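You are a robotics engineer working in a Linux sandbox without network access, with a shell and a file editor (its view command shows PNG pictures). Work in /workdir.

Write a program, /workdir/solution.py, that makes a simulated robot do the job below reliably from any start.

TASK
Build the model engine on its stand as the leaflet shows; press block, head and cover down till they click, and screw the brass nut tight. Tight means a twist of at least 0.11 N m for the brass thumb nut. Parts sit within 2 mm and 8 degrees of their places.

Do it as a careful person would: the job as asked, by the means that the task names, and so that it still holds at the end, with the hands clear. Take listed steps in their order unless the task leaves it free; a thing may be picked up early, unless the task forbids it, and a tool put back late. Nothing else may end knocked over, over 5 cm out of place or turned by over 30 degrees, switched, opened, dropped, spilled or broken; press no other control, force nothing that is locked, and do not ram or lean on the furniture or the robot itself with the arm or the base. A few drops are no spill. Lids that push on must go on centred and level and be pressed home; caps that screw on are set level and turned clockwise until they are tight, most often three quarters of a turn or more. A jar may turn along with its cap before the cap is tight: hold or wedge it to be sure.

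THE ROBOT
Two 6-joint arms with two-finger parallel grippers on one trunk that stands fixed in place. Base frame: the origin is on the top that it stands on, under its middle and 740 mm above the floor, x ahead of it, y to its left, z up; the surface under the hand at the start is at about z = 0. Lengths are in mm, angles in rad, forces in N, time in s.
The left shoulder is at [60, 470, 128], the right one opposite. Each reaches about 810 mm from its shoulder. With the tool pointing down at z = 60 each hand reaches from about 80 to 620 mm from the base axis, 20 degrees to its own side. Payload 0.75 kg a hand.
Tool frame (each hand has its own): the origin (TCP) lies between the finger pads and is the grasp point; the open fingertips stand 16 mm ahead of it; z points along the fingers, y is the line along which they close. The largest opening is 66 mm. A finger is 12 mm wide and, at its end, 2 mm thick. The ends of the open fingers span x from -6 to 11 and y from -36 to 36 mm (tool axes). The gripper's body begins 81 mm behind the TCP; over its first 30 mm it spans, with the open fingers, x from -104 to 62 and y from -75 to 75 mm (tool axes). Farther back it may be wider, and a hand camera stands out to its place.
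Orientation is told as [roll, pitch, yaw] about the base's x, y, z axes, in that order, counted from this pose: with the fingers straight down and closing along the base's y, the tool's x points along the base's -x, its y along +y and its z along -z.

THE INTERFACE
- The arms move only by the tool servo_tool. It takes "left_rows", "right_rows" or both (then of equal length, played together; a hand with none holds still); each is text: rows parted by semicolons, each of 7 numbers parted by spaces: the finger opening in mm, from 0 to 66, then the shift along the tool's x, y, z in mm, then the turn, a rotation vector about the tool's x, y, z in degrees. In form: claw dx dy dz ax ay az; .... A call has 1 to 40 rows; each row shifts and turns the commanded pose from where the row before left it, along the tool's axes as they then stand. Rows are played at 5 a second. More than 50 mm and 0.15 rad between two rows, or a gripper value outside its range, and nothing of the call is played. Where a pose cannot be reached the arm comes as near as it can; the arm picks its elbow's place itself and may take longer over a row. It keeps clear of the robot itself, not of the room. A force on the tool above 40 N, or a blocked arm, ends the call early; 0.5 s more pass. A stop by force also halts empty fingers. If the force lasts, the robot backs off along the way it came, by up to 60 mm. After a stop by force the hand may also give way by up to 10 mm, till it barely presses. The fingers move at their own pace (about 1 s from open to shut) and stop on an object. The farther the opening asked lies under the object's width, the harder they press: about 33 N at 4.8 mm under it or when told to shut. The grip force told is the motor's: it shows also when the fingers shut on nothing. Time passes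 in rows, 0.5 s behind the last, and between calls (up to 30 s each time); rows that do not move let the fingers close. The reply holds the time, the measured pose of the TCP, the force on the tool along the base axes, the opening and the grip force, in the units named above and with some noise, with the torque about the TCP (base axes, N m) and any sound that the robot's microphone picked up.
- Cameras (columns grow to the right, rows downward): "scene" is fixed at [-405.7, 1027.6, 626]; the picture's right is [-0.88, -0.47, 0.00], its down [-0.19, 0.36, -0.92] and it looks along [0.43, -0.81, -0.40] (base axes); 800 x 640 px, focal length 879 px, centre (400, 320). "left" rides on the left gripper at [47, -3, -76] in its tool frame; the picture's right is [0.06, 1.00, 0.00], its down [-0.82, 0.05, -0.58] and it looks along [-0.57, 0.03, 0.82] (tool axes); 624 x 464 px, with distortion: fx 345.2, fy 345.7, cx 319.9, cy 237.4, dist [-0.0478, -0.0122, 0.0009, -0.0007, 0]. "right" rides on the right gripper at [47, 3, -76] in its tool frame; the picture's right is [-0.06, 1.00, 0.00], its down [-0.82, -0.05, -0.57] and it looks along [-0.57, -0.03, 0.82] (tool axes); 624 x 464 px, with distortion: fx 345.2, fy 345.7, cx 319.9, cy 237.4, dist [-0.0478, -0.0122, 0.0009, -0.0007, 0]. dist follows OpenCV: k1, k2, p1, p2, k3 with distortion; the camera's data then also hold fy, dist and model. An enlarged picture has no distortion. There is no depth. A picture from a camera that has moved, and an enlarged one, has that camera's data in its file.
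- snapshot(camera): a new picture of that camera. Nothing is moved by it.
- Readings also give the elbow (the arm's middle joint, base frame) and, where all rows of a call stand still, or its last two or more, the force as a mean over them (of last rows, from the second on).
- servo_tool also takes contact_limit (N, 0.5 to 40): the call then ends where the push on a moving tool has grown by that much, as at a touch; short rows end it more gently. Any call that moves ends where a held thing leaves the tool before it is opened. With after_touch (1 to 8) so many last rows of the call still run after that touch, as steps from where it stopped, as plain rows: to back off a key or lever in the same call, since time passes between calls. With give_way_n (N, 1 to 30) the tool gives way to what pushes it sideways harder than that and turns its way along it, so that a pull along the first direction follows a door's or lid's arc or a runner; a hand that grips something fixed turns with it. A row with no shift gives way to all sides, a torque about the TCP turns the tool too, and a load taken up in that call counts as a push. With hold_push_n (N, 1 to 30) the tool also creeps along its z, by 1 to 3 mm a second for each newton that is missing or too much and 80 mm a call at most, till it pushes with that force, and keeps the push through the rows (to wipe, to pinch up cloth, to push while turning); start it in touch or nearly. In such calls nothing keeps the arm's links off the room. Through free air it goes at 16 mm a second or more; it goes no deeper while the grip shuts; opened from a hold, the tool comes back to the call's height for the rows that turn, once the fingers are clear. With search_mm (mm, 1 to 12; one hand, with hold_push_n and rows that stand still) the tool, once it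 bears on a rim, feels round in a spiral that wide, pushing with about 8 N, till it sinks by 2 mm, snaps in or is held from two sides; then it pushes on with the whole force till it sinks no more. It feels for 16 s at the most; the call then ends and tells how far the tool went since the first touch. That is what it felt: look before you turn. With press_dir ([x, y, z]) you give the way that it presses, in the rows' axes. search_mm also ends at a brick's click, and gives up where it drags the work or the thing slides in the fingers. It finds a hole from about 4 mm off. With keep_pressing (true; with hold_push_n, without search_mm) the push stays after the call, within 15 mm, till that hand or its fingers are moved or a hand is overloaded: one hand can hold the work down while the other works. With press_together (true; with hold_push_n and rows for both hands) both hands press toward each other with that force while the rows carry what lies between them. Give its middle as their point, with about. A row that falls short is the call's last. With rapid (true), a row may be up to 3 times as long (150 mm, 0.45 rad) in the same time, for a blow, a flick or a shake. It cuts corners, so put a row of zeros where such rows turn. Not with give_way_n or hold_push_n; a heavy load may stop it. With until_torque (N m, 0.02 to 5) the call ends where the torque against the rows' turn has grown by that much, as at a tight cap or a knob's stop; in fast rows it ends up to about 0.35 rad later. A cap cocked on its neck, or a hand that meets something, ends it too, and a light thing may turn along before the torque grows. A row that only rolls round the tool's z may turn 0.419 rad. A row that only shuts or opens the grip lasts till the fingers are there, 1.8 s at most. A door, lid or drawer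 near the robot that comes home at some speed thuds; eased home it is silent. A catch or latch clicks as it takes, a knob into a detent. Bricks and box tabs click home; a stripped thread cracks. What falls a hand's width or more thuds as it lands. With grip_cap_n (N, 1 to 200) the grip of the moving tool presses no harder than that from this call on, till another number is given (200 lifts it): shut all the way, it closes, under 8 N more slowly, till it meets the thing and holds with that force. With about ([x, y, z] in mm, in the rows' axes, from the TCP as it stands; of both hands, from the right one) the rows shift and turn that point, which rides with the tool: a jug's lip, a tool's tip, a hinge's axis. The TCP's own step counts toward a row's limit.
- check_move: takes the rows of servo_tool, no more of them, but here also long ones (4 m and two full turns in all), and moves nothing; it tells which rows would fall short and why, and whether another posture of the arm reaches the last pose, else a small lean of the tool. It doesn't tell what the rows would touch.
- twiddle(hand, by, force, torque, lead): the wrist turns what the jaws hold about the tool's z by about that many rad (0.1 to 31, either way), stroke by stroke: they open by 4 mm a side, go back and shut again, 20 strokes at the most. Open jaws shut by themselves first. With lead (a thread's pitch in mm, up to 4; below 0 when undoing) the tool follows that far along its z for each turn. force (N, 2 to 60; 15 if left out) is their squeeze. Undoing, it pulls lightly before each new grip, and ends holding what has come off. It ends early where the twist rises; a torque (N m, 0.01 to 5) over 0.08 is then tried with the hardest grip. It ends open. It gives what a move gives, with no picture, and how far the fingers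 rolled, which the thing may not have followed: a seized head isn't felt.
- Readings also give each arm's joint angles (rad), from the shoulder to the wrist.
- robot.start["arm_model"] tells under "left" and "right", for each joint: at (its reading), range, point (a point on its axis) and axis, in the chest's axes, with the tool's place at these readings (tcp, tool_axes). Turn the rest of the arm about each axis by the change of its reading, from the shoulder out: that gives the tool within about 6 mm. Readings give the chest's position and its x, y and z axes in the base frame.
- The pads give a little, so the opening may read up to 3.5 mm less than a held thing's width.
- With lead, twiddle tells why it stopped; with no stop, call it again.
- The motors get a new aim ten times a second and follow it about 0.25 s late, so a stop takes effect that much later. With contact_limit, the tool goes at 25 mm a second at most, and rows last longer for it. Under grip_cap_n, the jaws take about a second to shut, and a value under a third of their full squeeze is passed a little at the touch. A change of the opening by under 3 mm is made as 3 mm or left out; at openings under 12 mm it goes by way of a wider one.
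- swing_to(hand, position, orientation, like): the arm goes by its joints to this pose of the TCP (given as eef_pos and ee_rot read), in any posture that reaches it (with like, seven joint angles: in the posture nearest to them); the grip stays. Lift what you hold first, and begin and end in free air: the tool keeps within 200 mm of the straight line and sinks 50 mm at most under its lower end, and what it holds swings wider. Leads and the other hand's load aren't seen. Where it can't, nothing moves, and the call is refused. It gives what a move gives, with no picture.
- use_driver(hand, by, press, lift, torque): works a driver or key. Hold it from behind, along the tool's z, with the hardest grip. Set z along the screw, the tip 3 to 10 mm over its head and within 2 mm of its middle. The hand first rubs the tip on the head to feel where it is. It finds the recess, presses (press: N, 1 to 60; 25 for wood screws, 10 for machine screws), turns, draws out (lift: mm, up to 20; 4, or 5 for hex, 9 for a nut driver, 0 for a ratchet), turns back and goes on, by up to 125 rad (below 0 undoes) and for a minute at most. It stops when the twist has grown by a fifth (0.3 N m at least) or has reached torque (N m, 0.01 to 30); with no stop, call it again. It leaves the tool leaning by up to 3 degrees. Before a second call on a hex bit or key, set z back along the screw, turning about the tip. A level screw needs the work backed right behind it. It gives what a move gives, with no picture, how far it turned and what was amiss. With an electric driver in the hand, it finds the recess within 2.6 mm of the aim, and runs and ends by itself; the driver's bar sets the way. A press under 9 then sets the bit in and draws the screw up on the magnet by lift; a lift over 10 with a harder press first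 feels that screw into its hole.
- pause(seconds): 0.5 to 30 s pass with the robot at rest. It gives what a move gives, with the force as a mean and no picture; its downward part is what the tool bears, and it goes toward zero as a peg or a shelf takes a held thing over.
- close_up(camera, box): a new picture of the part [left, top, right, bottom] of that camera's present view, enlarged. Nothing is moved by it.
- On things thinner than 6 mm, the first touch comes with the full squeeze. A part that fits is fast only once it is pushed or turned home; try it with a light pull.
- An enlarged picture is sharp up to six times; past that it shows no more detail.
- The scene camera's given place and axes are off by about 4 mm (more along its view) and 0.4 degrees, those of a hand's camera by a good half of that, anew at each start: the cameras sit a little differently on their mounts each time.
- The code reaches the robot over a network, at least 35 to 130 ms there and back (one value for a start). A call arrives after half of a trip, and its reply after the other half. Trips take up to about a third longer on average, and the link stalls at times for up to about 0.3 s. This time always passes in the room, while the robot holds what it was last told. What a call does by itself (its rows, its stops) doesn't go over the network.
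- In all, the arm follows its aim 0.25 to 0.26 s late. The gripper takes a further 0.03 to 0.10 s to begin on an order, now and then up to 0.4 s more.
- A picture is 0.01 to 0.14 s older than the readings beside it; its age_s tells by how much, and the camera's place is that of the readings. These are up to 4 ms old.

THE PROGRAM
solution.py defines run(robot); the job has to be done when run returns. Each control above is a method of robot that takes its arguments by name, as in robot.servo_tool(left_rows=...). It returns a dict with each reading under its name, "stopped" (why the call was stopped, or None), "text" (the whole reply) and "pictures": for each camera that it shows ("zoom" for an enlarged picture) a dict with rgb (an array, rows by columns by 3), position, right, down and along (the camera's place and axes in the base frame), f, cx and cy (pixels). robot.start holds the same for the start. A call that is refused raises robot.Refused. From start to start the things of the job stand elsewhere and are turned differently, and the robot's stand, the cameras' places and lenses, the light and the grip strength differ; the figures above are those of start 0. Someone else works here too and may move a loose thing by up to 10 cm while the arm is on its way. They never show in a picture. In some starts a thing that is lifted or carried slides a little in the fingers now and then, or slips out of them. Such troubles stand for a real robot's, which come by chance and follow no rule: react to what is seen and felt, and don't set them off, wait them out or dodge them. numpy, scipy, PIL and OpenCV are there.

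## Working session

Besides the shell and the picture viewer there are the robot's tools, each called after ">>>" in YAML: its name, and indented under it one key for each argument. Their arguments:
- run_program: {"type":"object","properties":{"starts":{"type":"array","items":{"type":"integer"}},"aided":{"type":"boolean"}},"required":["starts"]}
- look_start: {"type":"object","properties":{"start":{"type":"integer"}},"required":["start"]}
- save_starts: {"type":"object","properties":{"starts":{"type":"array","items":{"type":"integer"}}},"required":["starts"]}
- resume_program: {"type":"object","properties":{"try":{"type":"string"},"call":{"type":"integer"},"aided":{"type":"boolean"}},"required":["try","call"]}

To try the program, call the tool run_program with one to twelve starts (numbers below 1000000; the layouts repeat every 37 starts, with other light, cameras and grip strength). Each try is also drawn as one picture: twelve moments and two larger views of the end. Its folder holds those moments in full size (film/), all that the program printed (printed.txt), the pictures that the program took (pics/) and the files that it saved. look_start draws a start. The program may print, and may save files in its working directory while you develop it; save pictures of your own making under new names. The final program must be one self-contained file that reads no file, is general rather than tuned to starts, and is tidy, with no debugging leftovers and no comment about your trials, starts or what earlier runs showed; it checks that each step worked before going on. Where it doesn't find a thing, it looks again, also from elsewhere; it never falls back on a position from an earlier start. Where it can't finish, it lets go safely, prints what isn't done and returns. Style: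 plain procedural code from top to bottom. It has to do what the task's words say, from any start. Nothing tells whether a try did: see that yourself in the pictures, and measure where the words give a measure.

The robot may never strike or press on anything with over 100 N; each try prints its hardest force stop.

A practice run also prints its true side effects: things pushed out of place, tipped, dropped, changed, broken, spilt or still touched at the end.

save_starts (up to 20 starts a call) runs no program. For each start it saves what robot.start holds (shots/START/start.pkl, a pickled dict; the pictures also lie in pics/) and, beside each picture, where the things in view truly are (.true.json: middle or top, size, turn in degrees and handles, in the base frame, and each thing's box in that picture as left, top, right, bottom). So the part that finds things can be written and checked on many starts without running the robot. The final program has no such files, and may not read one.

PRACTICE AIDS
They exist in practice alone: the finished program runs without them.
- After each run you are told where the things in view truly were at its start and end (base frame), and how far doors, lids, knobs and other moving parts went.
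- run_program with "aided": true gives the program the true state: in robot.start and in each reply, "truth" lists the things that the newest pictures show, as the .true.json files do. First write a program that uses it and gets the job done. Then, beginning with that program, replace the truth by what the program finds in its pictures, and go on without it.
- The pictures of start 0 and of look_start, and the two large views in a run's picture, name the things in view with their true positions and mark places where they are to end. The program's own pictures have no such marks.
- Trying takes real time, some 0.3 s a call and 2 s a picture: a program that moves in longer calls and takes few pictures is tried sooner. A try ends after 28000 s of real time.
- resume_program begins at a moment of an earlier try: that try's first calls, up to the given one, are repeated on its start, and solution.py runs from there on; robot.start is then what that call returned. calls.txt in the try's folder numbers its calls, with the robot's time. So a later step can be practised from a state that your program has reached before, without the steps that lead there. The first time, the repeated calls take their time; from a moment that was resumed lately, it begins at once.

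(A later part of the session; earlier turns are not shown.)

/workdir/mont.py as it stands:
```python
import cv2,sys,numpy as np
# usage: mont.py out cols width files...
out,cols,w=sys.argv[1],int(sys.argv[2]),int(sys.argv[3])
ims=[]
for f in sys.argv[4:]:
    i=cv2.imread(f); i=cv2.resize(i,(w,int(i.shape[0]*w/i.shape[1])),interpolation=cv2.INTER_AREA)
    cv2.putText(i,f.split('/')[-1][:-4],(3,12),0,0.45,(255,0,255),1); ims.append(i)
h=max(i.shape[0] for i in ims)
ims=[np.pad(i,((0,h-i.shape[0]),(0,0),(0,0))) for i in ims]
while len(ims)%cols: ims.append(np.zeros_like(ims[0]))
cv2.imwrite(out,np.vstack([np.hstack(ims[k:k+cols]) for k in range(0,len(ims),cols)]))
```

```bash
cd /workdir && cat hid.py && cat cams.py && ls runs/069_start242 | head -20 && ls runs/069_start242/pics | wc -l && cmp solution.py old/solution_069.py && echo same
```

```text
"""For each try: the last clear wide picture of the open block, and the wide picture with most brass gear at the end."""
import sys,glob,cv2,numpy as np
A=[]
for d in sorted(sum((glob.glob(f'runs/{p}*') for p in sys.argv[1:]),[])):
    fs=sorted(glob.glob(d+'/pics/*.png'),key=lambda f:int(f.split('/')[-1].split('_')[0]))
    best=(0,fs[0]); gear=(0,fs[0])
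    for i,f in enumerate(fs):
        if 'zoom' in f or 'scene' in f: continue
        im=cv2.imread(f,cv2.IMREAD_REDUCED_COLOR_2).astype(float); b,g,r=np.moveaxis(im,2,0)
        blue=((b>1.2*g)&(b>1.4*r)).astype(np.uint8)
        cs,h=cv2.findContours(blue,cv2.RETR_EXTERNAL,cv2.CHAIN_APPROX_SIMPLE)
        if not cs: continue
        c=max(cs,key=cv2.contourArea); m=np.zeros_like(blue); cv2.fillConvexPoly(m,cv2.convexHull(c),1)
        grey=((abs(b-g)<0.12*g)&(abs(r-g)<0.12*g)&(g>85)&(m>0)).astype(np.uint8)
        grey=cv2.morphologyEx(grey,cv2.MORPH_OPEN,np.ones((5,5)))
        k=[cv2.contourArea(x) for x in cv2.findContours(grey,0,2)[0] if cv2.contourArea(x)>60 and cv2.contourArea(x)>0.8*cv2.arcLength(x,True)**2/4/np.pi]
        if min(len(k),4)+i/1e4>best[0]: best=(min(len(k),4)+i/1e4,f)
        brass=((b<0.45*g)&(r>1.1*g)&(r<1.6*g)&(g>50)&(cv2.dilate(m,np.ones((41,41)))>0)).astype(np.uint8)
        a=cv2.morphologyEx(brass,cv2.MORPH_OPEN,np.ones((7,7))).sum()*(cv2.contourArea(c)>500)
        if 0.4*len(fs)<i<0.72*len(fs) and a>gear[0]: gear=(a,f)
    for _,f in best,gear:
        im=cv2.resize(cv2.imread(f)[:340],(460,250)); cv2.putText(im,d[-3:]+' '+f.split('/')[-1][:-4],(5,243),0,0.6,(0,255,255),2); A.append(im)
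while len(A)%4: A.append(0*A[0])
cv2.imwrite('v/hid.png',np.vstack([np.hstack(A[k:k+4]) for k in range(0,len(A),4)]))
import sys,glob,cv2,numpy as np
A=[]
for d in sum((glob.glob(f'runs/{p}') for p in sys.argv[1:]),[]):
    fs=sorted(glob.glob(d+'/pics/*zoom.png'),key=lambda f:int(f.split('/')[-1].split('_')[0]))
    for i,f in enumerate(fs):
        im=cv2.imread(f,cv2.IMREAD_REDUCED_COLOR_4).astype(float); b,g,r=np.moveaxis(im,2,0); h,w=b.shape
        if i>0.35*len(fs) and ((r>2*g)&(r>2*b))[h//3:2*h//3,w//3:2*w//3].mean()>0.3: break
    for f in fs[i-2:i]:
        im=cv2.resize(cv2.imread(f),(420,312)); cv2.putText(im,d[-3:]+' '+f.split('/')[-1][:-4],(5,303),0,0.6,(0,255,255),2); A.append(im)
while len(A)%4: A.append(0*A[0])
cv2.imwrite('v/cams.png',np.vstack([np.hstack(A[k:k+4]) for k in range(0,len(A),4)]))
calls.txt
film
film.png
pics
printed.txt
solution.py
770
same
```

```bash
cd /workdir && python hid.py 069 && python cams.py '069_start*' && ls -la v/hid.png v/cams.png && for d in runs/069_*; do echo $d $(grep -c -i "thud\|crash\|crack" $d/calls.txt $d/printed.txt); done
```

```text
-rw-r--r-- 1 agent agent 4613204 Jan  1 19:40 v/cams.png
-rw-r--r-- 1 agent agent 3746859 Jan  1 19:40 v/hid.png
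runs/069_start234 runs/069_start234/calls.txt:0 runs/069_start234/printed.txt:0
runs/069_start235 runs/069_start235/calls.txt:0 runs/069_start235/printed.txt:0
runs/069_start236 runs/069_start236/calls.txt:0 runs/069_start236/printed.txt:0
runs/069_start237 runs/069_start237/calls.txt:0 runs/069_start237/printed.txt:0
runs/069_start238 runs/069_start238/calls.txt:0 runs/069_start238/printed.txt:0
runs/069_start239 runs/069_start239/calls.txt:0 runs/069_start239/printed.txt:0
runs/069_start240 runs/069_start240/calls.txt:0 runs/069_start240/printed.txt:0
runs/069_start241 runs/069_start241/calls.txt:0 runs/069_start241/printed.txt:0
runs/069_start242 runs/069_start242/calls.txt:0 runs/069_start242/printed.txt:0
runs/069_start270 runs/069_start270/calls.txt:0 runs/069_start270/printed.txt:0
```

View /workdir/runs/069_start242/film.png

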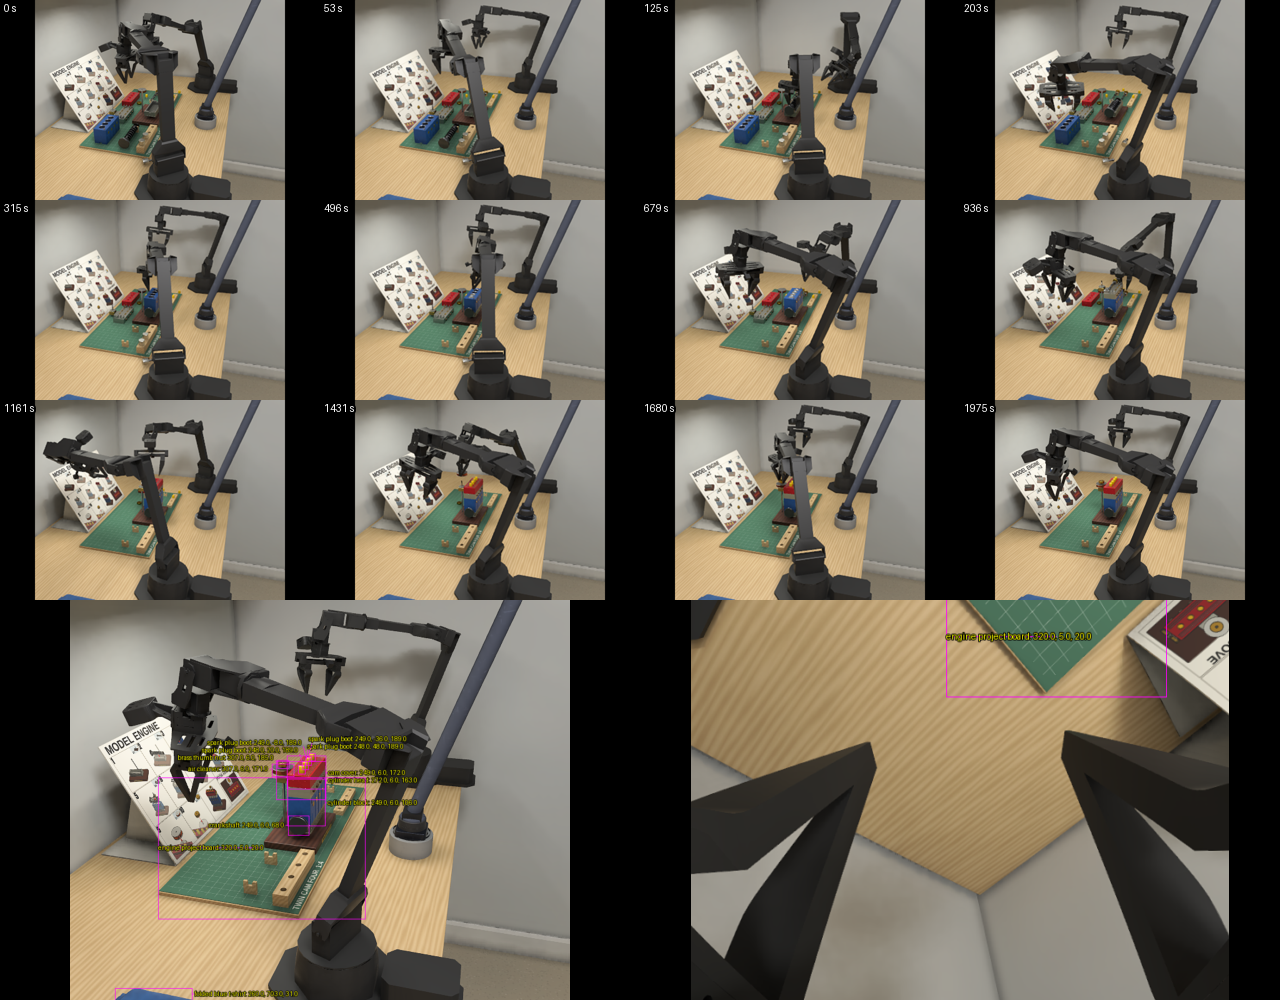

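View /workdir/v/hid.png

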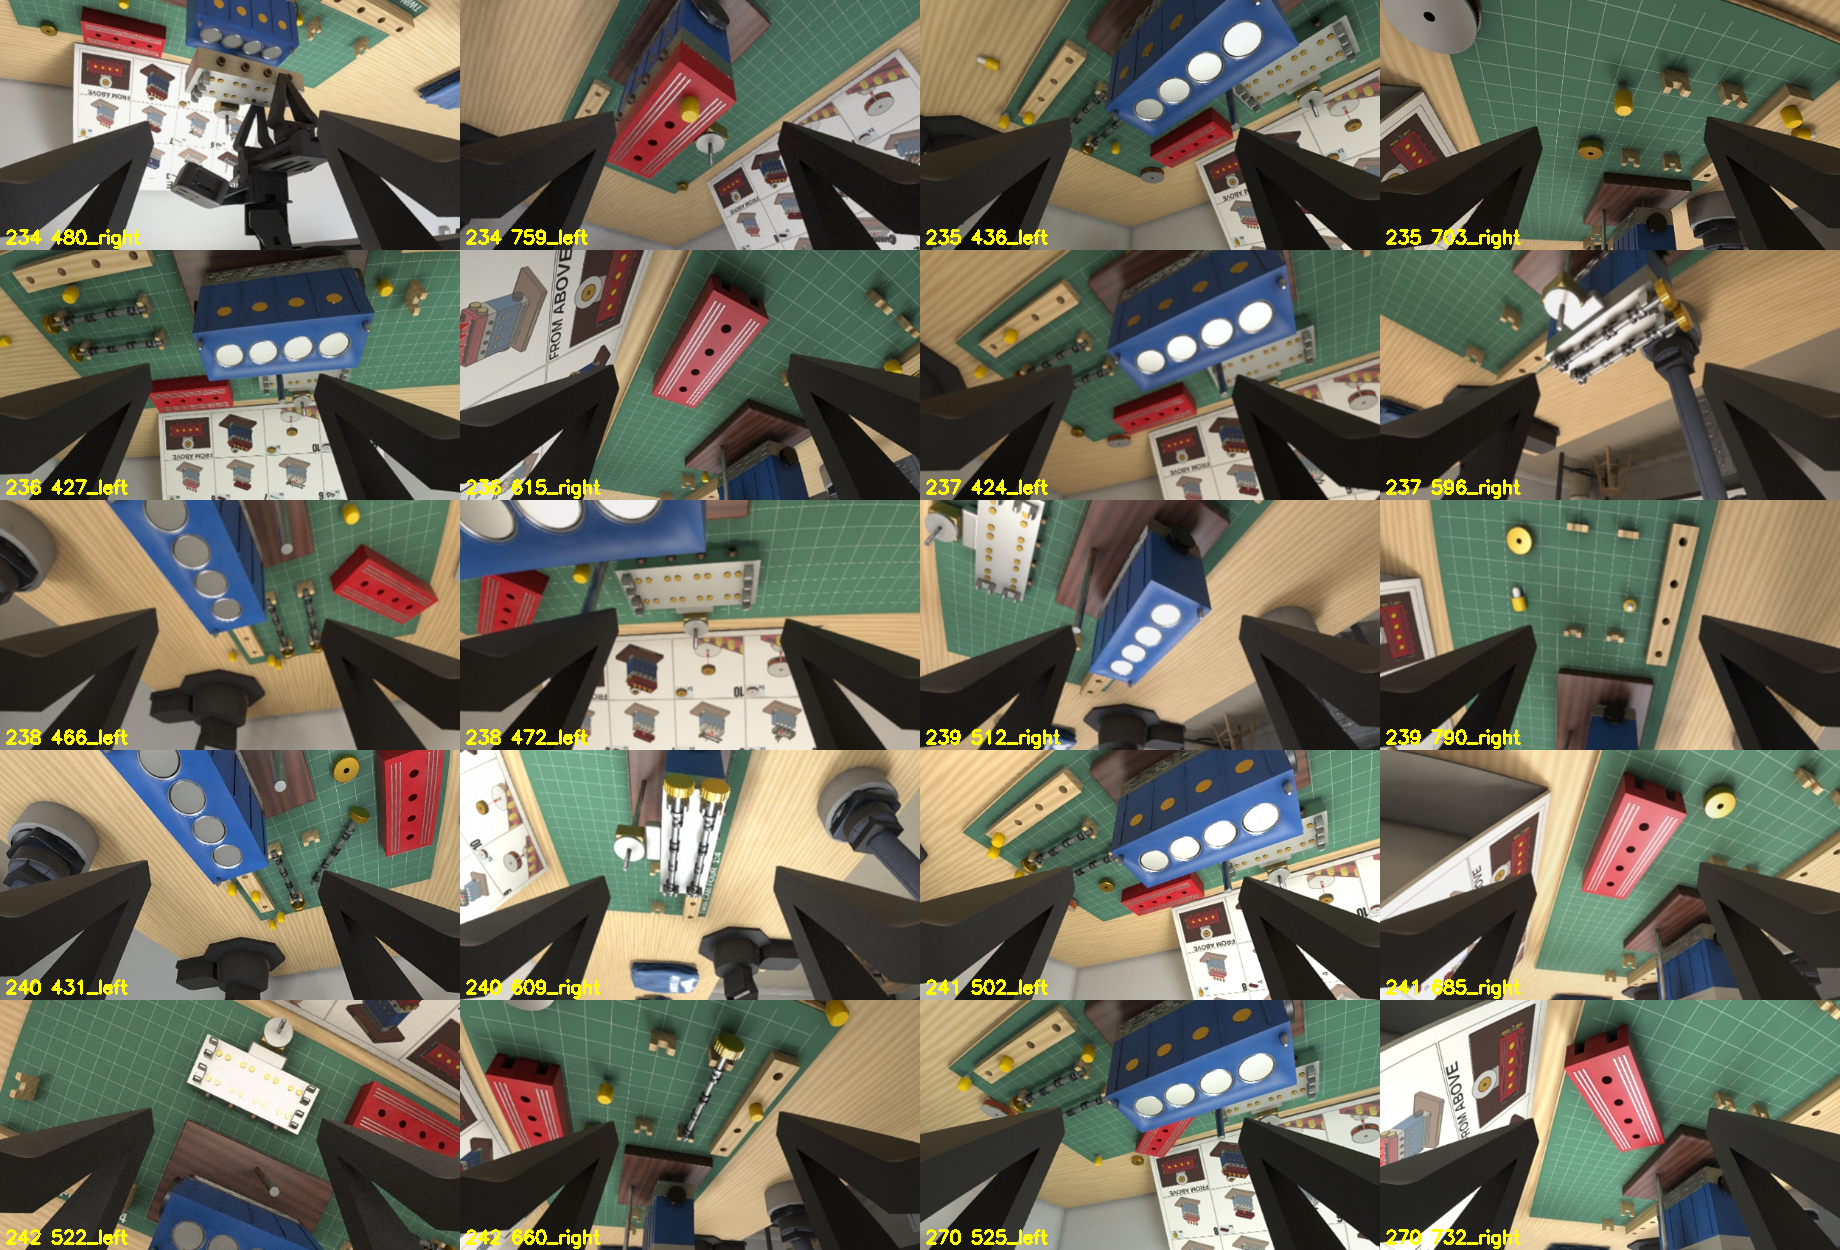

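View /workdir/v/cams.png

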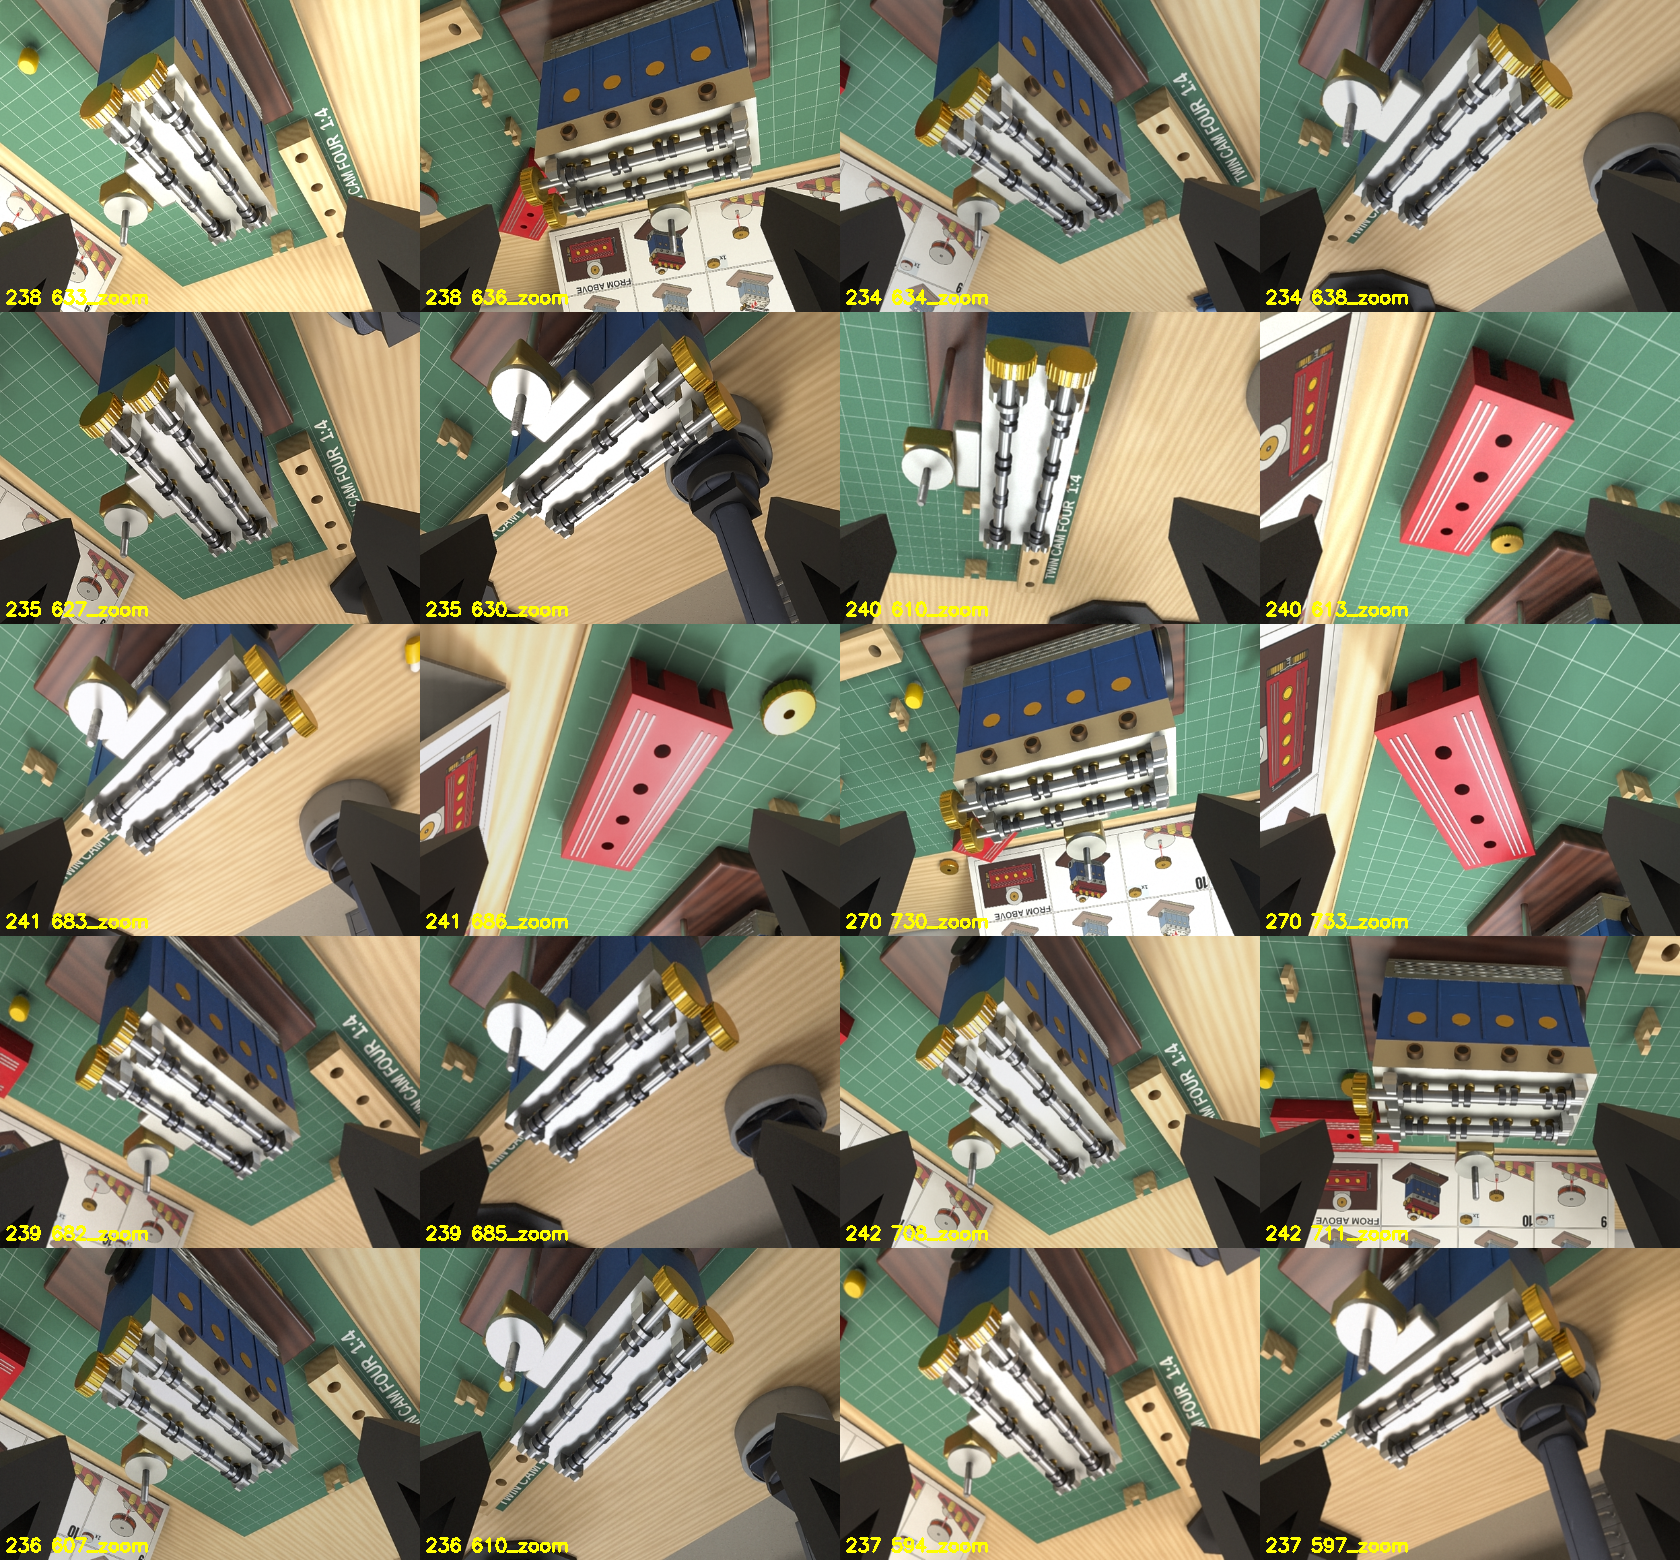

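```bash
cd /workdir && ls runs/069_start242/pics/*zoom.png | awk -F/ '{print $NF}' | sort -n | awk -F_ '$1>490 && $1<560' | tr '\n' ' ' && python mont.py v/p242.png 4 400 $(ls runs/069_start242/pics/*zoom.png | awk -F/ '{split($NF,a,"_"); if (a[1]+0>495 && a[1]+0<545) print a[1]+0, $0}' | sort -n | cut -d' ' -f2)
```

```text
491_zoom.png 495_zoom.png 499_zoom.png 502_zoom.png 505_zoom.png 535_zoom.png 538_zoom.png 541_zoom.png 553_zoom.png 555_zoom.png 559_zoom.png 
```

View /workdir/v/p242.png

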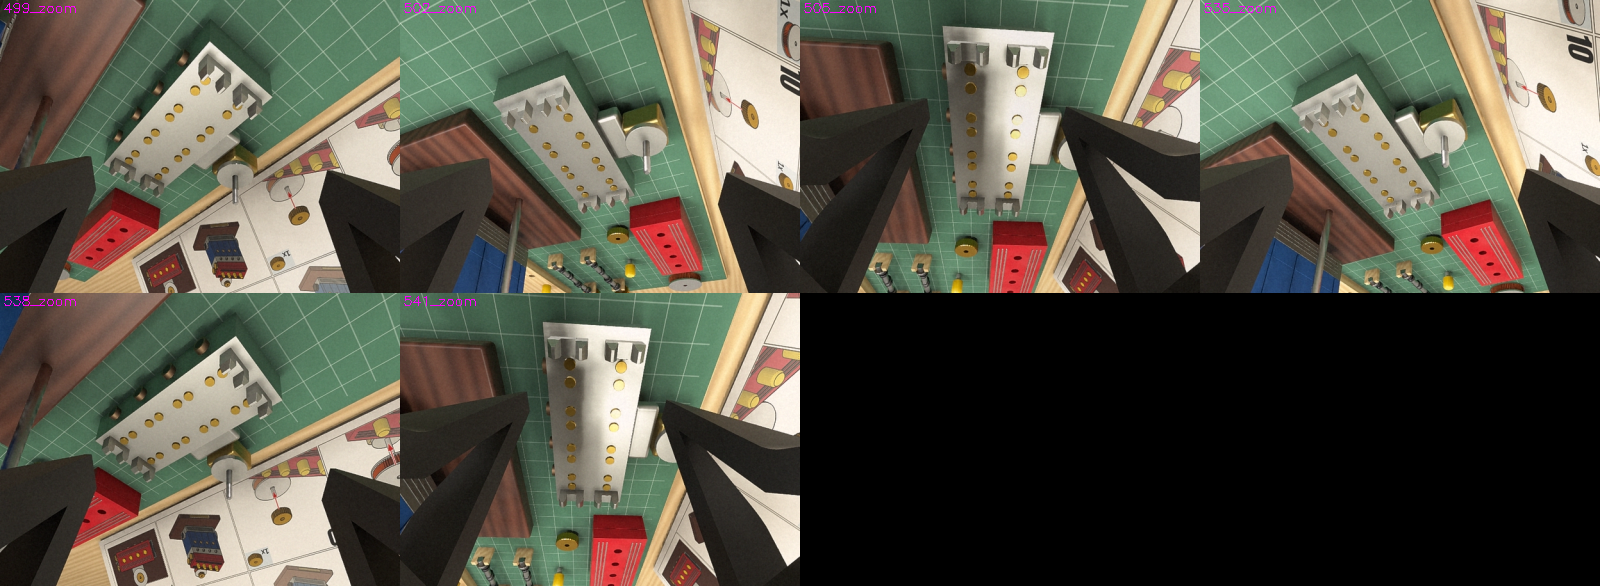

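```bash
cd /workdir && python mont.py v/p242.png 4 400 $(ls runs/069_start242/pics/*.png | awk -F/ '{split($NF,a,"_"); if (a[1]+0>488 && a[1]+0<497) print a[1]+0, $0}' | sort -n | cut -d' ' -f2); cat runs/069_start242/printed.txt; sed -n 1,330p src/40_arm.py
```

```text
Setback: the block has slipped from the fingers
Setback: the block has slipped from the fingers
The block has clicked home.
Setback: the head has slipped from the fingers
The head has clicked home.
The cover has clicked home.
The nut has taken a twist of 0.16 N m.
All parts are fitted.
The nut is tight.
# ---------------------------------------------------------------------------------------------------------------------
# The arms: where the motors say the tool is, where it truly is, and what it may touch
# ---------------------------------------------------------------------------------------------------------------------

JOINTS = [0, 1, 3, 4, 5, 6]
FRICTION = np.array([2.3, 13, 6, 2, 3, 2.5]) / 1000  # How far each joint trails its aim.
DROOP = np.array([0, -8, 0, 0, 0, 0]) / 1000  # How far each aim has to lead at rest.
STIFFNESS = np.array([45, 265, 227, 15, 37, 10]) * 1000  # N mm for each rad.
PAD, TIP = np.array([2.5, 0, 10]), np.array([2.5, 0, 15.3])
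ROUGH_BASE = pose(rot(Z * np.pi / 2), (0, -290, TABLE))

# What parts the true pose from the told one: the shoulder's pose, the tool's offset, the joints' zeros and their sag,
# and a small drift that holds only near the present posture.
SHOULDER, TOOL, ZEROS, SAG, DRIFT = slice(0, 6), slice(6, 12), slice(12, 16), slice(16, 20), slice(20, 26)
ERROR_DOUBT = np.diag(np.repeat([50, 70, 4, 0.01, 0.07, 4, 0.05, 0.025, 0.01, 0.6, 0.0025],
                                [1, 1, 1, 2, 1, 3, 3, 4, 4, 3, 3]) ** 2)


def read_pose(reply, hand):
    return pose(Rotation.from_euler("xyz", reply[hand + "_ee_rot"]).as_matrix() @ DOWN, reply[hand + "_eef_pos"])


def make_arm(robot, hand, things):
    model = robot.start["arm_model"][hand]
    _, shoulder, _, elbow, _, wrist, _ = np.array(model["point"], float)
    upper = elbow - shoulder
    low, high = np.array(model["range"])[JOINTS].T
    arm = Record(robot=robot, hand=hand, things=things, held=None, claw=66.0, berth=0.0, gain=np.ones(3),
                 shoulder=shoulder + robot.start["chest position"], upper=norm(upper), fore=norm(wrist - elbow),
                 tool=norm(model["tcp"] - wrist),
                 crook=np.arctan2(upper @ np.cross(model["axis"][1], Z), upper[2]) - model["at"][1],
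                 low=np.maximum(low + 0.08, [-2.3, -0.4, 0.45, -2.3, 0.25, -9]),
                 high=np.minimum(high - 0.08, [2.3, 9, 2.8, 2.3, 9, 9]),
                 owed=np.eye(4), bias=DROOP, error=np.zeros(len(ERROR_DOUBT)), doubt=ERROR_DOUBT.copy())
    take_readings(arm, robot.start)
    arm.aim = arm.last_seen = arm.q
    return arm


def take_readings(arm, reply):
    arm.reply, arm.width = reply, reply[arm.hand + "_width"]
    arm.q = backward(arm, shift(*-arm.shoulder) @ read_pose(reply, arm.hand))


def elbow_pose(arm, q):
    upper = rot(Z * q[..., :1]) @ rot(Y * (q[..., 1:2] + arm.crook))
    return pose(upper @ rot(Y * (q[..., 2:3] - arm.crook)), upper[..., 2] * arm.upper)


def forward(arm, q):
    """The told pose of the tool at these joint angles, counted from the shoulder."""
    wrist = rot(Z * q[..., 3:4]) @ rot(Y * q[..., 4:5]) @ rot(Z * q[..., 5:6])
    return elbow_pose(arm, q) @ pose(wrist, Z * arm.fore + wrist[..., 2] * arm.tool)


def backward(arm, T):
    wrist = T[..., :3, 3] - T[..., :3, 2] * arm.tool
    x, y, z = np.moveaxis(wrist, -1, 0)
    bend = np.arccos(np.clip((x * x + y * y + z * z - arm.upper ** 2 - arm.fore ** 2) / (2 * arm.upper * arm.fore), -1, 1))
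    lean = np.arctan2(np.hypot(x, y), z) - np.arctan2(arm.fore * np.sin(bend), arm.upper + arm.fore * np.cos(bend))
    q = np.stack([np.arctan2(y, x), lean - arm.crook, bend + arm.crook], -1)
    W = inv(elbow_pose(arm, q)) @ T
    return np.concatenate([q, np.stack([np.arctan2(W[..., 1, 2], W[..., 0, 2]), angle(W[..., :3, 2], Z),
                                        np.arctan2(W[..., 2, 1], -W[..., 2, 0])], -1)], -1)


def bending(arm, q, error):
    """How far the joints stand from their readings; the sag grows with the tool's lever about each."""
    levers = forward(arm, q[..., None, :] + 1e-3 * np.eye(6)[1:5])[..., 2, 3] - forward(arm, q)[..., 2, 3, None]
    return (error[..., ZEROS] + error[..., SAG] * levers / 0.3) @ np.eye(6)[1:5]


def mounts(arm, error):
    return nudge(ROUGH_BASE @ shift(*arm.shoulder), error[..., SHOULDER]), nudge(np.eye(4), error[..., TOOL])


def tool_pose(arm, q=None, error=None):
    """Where the tool truly is."""
    q, error = arm.q if q is None else q, arm.error if error is None else error
    shoulder, tool = mounts(arm, error)
    return nudge(shoulder @ forward(arm, q + bending(arm, q, error)) @ tool, error[..., DRIFT])


def posture(arm, T):
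    """The joint readings at which the tool truly has this pose."""
    shoulder, tool = mounts(arm, arm.error)
    q = backward(arm, inv(shoulder) @ nudge(T, -arm.error[DRIFT]) @ inv(tool))
    return q - bending(arm, q - bending(arm, q, arm.error), arm.error)


def leeway(arm, q):
    """How far the joints are from their limits and the hand from the arm's foot; negative where it is out of reach."""
    aloof = norm(apply(forward(arm, q), [(0, 0, -60), (-52, 0, -107)]) + 97 * Z, axis=-1) - (188, 165)
    return np.minimum(np.minimum(q - arm.low, arm.high - q).min(-1), (aloof.min(-1) - arm.berth) / 100)


def hand_balls(width):
    """The gripper as rows of centre and radius."""
    balls = [(0, y, -88, 26) for y in range(-57, 58, 19)] + [(0, 0, z, 42) for z in (-125, -160, -200)]
    balls += [(53, 0, -85, 17), (30, 0, -92, 24), (-48, 0, -108, 30), (-90, -14, -118, 26), (-90, 14, -118, 26)]
    for back in 1.2, 3.5, 6, 9, 13, 18, 24, 31, 40, 50, 62, 76:
        low, _, _, high = finger_corners(width, back)
        radius = (high[1] - low[1]) / 2
        balls += [(x, s * (low[1] + radius), low[2], 1.1 * radius)
                  for s in SIDES for x in np.linspace(low[0] + 0.8 * radius, high[0] - 0.8 * radius, 3)]
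    return np.array(balls, float)


def gaps(centres, radii, things, far=30.0):
    """For each thing and each set of balls, the least gap between them."""
    result = np.full((len(things), len(centres)), far)
    for row, thing in zip(result, things):
        form, local = SHAPES[thing.kind], apply(inv(thing.T), centres)
        sets, balls = np.nonzero((abs(local - form.middle) - form.half).max(-1) < radii + far)
        if len(sets):
            np.minimum.at(row, sets, distance(form.solids, local[sets, balls]) - radii[balls])
    return result


def others(things, *but):
    return [thing for thing in things if not any(thing is one for one in but)]


def body(arm):
    """The arm as things that may hide or hinder."""
    tool = tool_pose(arm)
    fingers = [tool @ shift(2.5, 0, 0) @ turn(Z * half) @ shift(-2.5, arm.width / 2, 0) for half in (0, np.pi)]
    return [*[Record(kind="finger", T=T) for T in fingers], Record(kind="palm", T=tool),
            Record(kind="forearm", T=mounts(arm, arm.error)[0] @ elbow_pose(arm, arm.q))]


def hand_gaps(arm, postures, width, things, far=30.0):
    balls = hand_balls(width)
    forearm = apply(mounts(arm, arm.error)[0] @ elbow_pose(arm, postures), Z * [[120], [180], [240]])
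    centres = np.concatenate([apply(tool_pose(arm, postures), balls[:, :3]), forearm], 1)
    return gaps(centres, np.r_[balls[:, 3], 45, 45, 45], things, far)


def clearance(arm, postures):
    """The room round the hand, as it is open and with what it holds, at each posture."""
    things = others(arm.things, arm.held) + body(arm.other)
    room = hand_gaps(arm, postures, max(arm.width, arm.claw), things).min(0)
    if arm.held:
        skin = apply(tool_pose(arm, postures) @ arm.hold, SHAPES[arm.held.kind].skin[:400, :3])
        room = np.minimum(room, gaps(skin, np.full(skin.shape[1], 2.0), things).min(0))
    return room


# ---------------------------------------------------------------------------------------------------------------------
# Moving
# ---------------------------------------------------------------------------------------------------------------------

class Setback(Exception):
    """A step did not go as meant."""


def strides(poses):
    """The rows needed between each pose and the next."""
    motions = offset(poses[:-1], poses[1:])
    return np.maximum(norm(motions[..., :3], axis=-1) / 42, norm(motions[..., 3:], axis=-1) / 0.13)


def paced(arm, corners, pace, ease=1):
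    """Postures along straight lines between the corners, pace rows apart, slower at the ends if eased."""
    dense = np.vstack([np.linspace(a, b, 13) for a, b in zip(corners, corners[1:])])
    along = np.r_[0, np.cumsum(strides(forward(arm, dense)) + 1e-9)]
    count = int(along[-1] / pace) + ease
    speeds = np.minimum(np.minimum(np.arange(1, count + 1), np.arange(count, 0, -1)), ease)
    stops = np.r_[0, np.cumsum(speeds)] * along[-1] / speeds.sum()
    return np.stack([np.interp(stops, along, joint) for joint in dense.T], 1)


def fall_short(arm):
    """The arm has shied from the robot's own body: gives that a wider berth, and commands the pose that it is in."""
    place, turns, joints = (arm.reply[arm.hand + name] for name in ("_eef_pos", "_ee_rot", "_joint angles"))
    arm.aim, arm.bias, arm.berth = arm.q, DROOP, arm.berth + 6 * (leeway(arm, arm.q) < 0.25)
    take_readings(arm, arm.robot.swing_to(hand=arm.hand, position=place, orientation=turns, like=joints))
    raise Setback(f"the {arm.hand} arm does not reach there")


def row_for(arm, step):
    """One row as text. The robot takes tenths of a mm and hundredths of a degree; the rest is carried to the next row."""
    step = arm.owed @ step
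    shifts, turns = step[:3, 3].round(1), np.degrees(rotvec(step[:3, :3])).round(2)
    arm.owed = inv(pose(rot(np.radians(turns)), shifts)) @ step
    return " ".join(f"{number:.2f}" for number in (arm.claw, *shifts, *turns))


def play(arm, aims, **options):
    """Sends the commanded pose through these postures. Tells whether it got through without a stop."""
    poses = forward(arm, np.array(aims))
    rows = [row_for(arm, step) for step in inv(poses[:-1]) @ poses[1:]]
    for first in range(0, len(rows), 40):
        take_readings(arm, arm.robot.servo_tool(**{arm.hand + "_rows": "; ".join(rows[first:first + 40])}, **options))
        arm.aim = aims[:first + 41][-1]
        if "thud" in arm.reply.get("heard", ""):
            print("Something was heard to fall.")
        if "out of reach" in arm.reply["text"]:
            fall_short(arm)
        if arm.reply["stopped"]:
            for one in arm, arm.other:  # A stop puts the aims of both arms where they are.
                take_readings(one, arm.reply)
                one.aim, one.bias = one.q, DROOP
            break
    thing = arm.held
    if thing:
        thing.T = tool_pose(arm) @ arm.hold
        if arm.width < arm.span - 5 or "left the tool" in (arm.reply["stopped"] or ""):
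            arm.held, thing.astray = None, True
            raise Setback(f"the {thing.kind} has slipped from the fingers")
    return not arm.reply["stopped"]


def follow(arm, corners, pace=1.0, free=True, **options):
    """Takes the joints through the corners. Each aim leads by the friction, and by a bias that is learnt in free air."""
    aims, at = [arm.aim], arm.q
    for q in corners:
        moves = abs(q - at) > 0.0005
        aims += [np.where(moves, end + arm.bias + FRICTION * np.sign(q - at), aims[-1]) for end in (at, q)]
        at = np.where(moves, q, at)
    asked = at != arm.q
    through = play(arm, paced(arm, aims, pace, 3 if pace > 0.25 else 2), **options)
    if free and not through:
        raise Setback(f"the {arm.hand} arm was stopped: {arm.reply['stopped']}")
    if free:
        lesson = (0.5 if pace < 0.3 else 0.3) * asked * np.clip(at - arm.q, -0.03, 0.03)
        arm.bias = np.clip(arm.bias + lesson, -0.04, 0.04)
    return through


def slide(arm, goal, pace=0.4, **options):
    """Moves the tool in a straight line, as far as the arm reaches."""
    here = tool_pose(arm)
    count = 1 + int(5 * strides(np.array([here, goal]))[0])
    corners = posture(arm, nudge(here, np.linspace(0, offset(here, goal), count + 1)[1:]))
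    able = np.minimum.accumulate(leeway(arm, corners)) >= min(-0.07, leeway(arm, arm.q))
    return follow(arm, [arm.q, *corners[able]], pace, **options)


def travel(arm, goal, beside=False):
    """Goes to a posture by the quickest clear way. The other arm makes room, unless this one is to work beside it."""
    if not beside and (tool_pose(arm, goal)[0, 3] - tool_pose(arm.other)[0, 3]) * np.sign(arm.shoulder[1]) > -380:
        park(arm.other)
    shares = np.sort(DICE.uniform(-0.4, 1.4, (200, 2, 1)).clip(0, 1), 1)
    lifts = DICE.uniform(0, 1, (200, 2, 3)) @ [[0, -0.7, 0, 0, 0.3, 0], [0, 0, -0.6, 0, 0.3, 0], [0, -0.3, 0.3, 0, 0, 0]]
    lifts[::3] = DICE.normal((0, -0.5, 0.5, 0, 0, 0), (0.3, 0.2, 0.3, 0.4, 0.4, 0.6), (67, 1, 6))
    vias = arm.q + (goal - arm.q) * shares + lifts * np.linspace(0, 1.1, 200)[:, None, None]
    ways = np.array([[arm.q, *pair, goal] for pair in vias.clip(arm.low, arm.high)])
    ends = np.minimum(clearance(arm, np.array([arm.q, goal])) - 2, 20)
    best = (-7, None)
    for way in ways[np.argsort(strides(forward(arm, ways.swapaxes(0, 1))).sum(0))]:
        path = paced(arm, way, 0.4)
        gone = 2.5 * np.arange(len(path))
        spare = (clearance(arm, path) - np.minimum(np.minimum(ends[0] + gone, ends[1] + gone[::-1]), 24)).min()
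        spare = min(spare, 100 * (leeway(arm, path).min() - min(leeway(arm, arm.q), 0)) + 1)
        best = max(best, (spare, way), key=lambda pair: pair[0])
        if spare >= 0:
            break
    if best[1] is None:
        raise Setback(f"there is no clear way for the {arm.hand} arm")
    follow(arm, best[1][1:], 0.8 if arm.held else 1.0)


def park(arm):
    """Takes the arm out of the other's way."""
    goal = np.array([-0.35 * np.sign(arm.shoulder[1]), -0.3, 1.75, 0, 1.55, arm.q[5]])
    if abs(goal - arm.q).max() > 0.1:
        travel(arm, goal, beside=True)


def trim(arm, goal, spots):
    """How far the spots (tool frame) are from where the goal puts them, and the posture that brings them there.

    The shoulder sticks worst, so it stays still if a slight lean of the tool will do instead.
    """
    spots = np.vstack([spots, np.mean(spots, 0) + 25 * np.eye(3), np.mean(spots, 0) - 25 * np.eye(3)])
    weights = np.array([1, 1, 0.35]) / np.sqrt(len(spots))
    misses = (apply(tool_pose(arm, arm.q + 1e-4 * np.eye(7, 6, -1)), spots) - apply(goal, spots)) * weights
    miss, J = misses[0].ravel(), (misses[1:] - misses[0]).reshape(6, -1).T / 1e-4
    change = -np.linalg.pinv(J * [1, 0, 1, 1, 1, 1]) @ miss
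    if norm(miss + J @ change) > 0.22:
        change = -np.linalg.pinv(J) @ miss
    return norm(miss), arm.q + change


def settle(arm, goal, spots, within=0.45):
    """Corrects the tool's pose in small steps, till the spots (tool frame) are where the goal puts them."""
    loads = [arm.reply[arm.hand + "_ft_force"][2]]
    for count in range(10):
        miss, q = trim(arm, goal, spots)
        dbg('  miss %.2f' % miss)
        if miss < within * 1.08 ** count:
            break
        if miss > 15 or leeway(arm, q) < -0.07:
            raise Setback(f"the {arm.hand} arm does not reach that far")
        follow(arm, [q], 0.2)
        loads.append(arm.reply[arm.hand + "_ft_force"][2])
        if min(loads[-2:]) > 14:
            raise Setback(f"something is under the {arm.hand} hand")


def sweeps(arm, spot):
    """How a spot (tool frame) moves with each joint."""
    return np.diff(point(tool_pose(arm, arm.q + 1e-4 * np.tri(7, 6, -1)), spot), axis=0) / 1e-4


def push(arm, rest, force):
    """Aims beyond the resting aim, so that the fingertips press straight down with this force."""
    return play(arm, paced(arm, [arm.aim, rest - force * sweeps(arm, TIP)[:, 2] / STIFFNESS], 0.1))


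def set_claw(arm, width, **options):
    arm.claw = float(np.clip(width, 0, 66))
    for _ in range(4):
        before = arm.width
        play(arm, [arm.aim] * 3, **options)
        if min(abs(arm.width - before), abs(arm.width - arm.claw)) < 0.5:
            break
```

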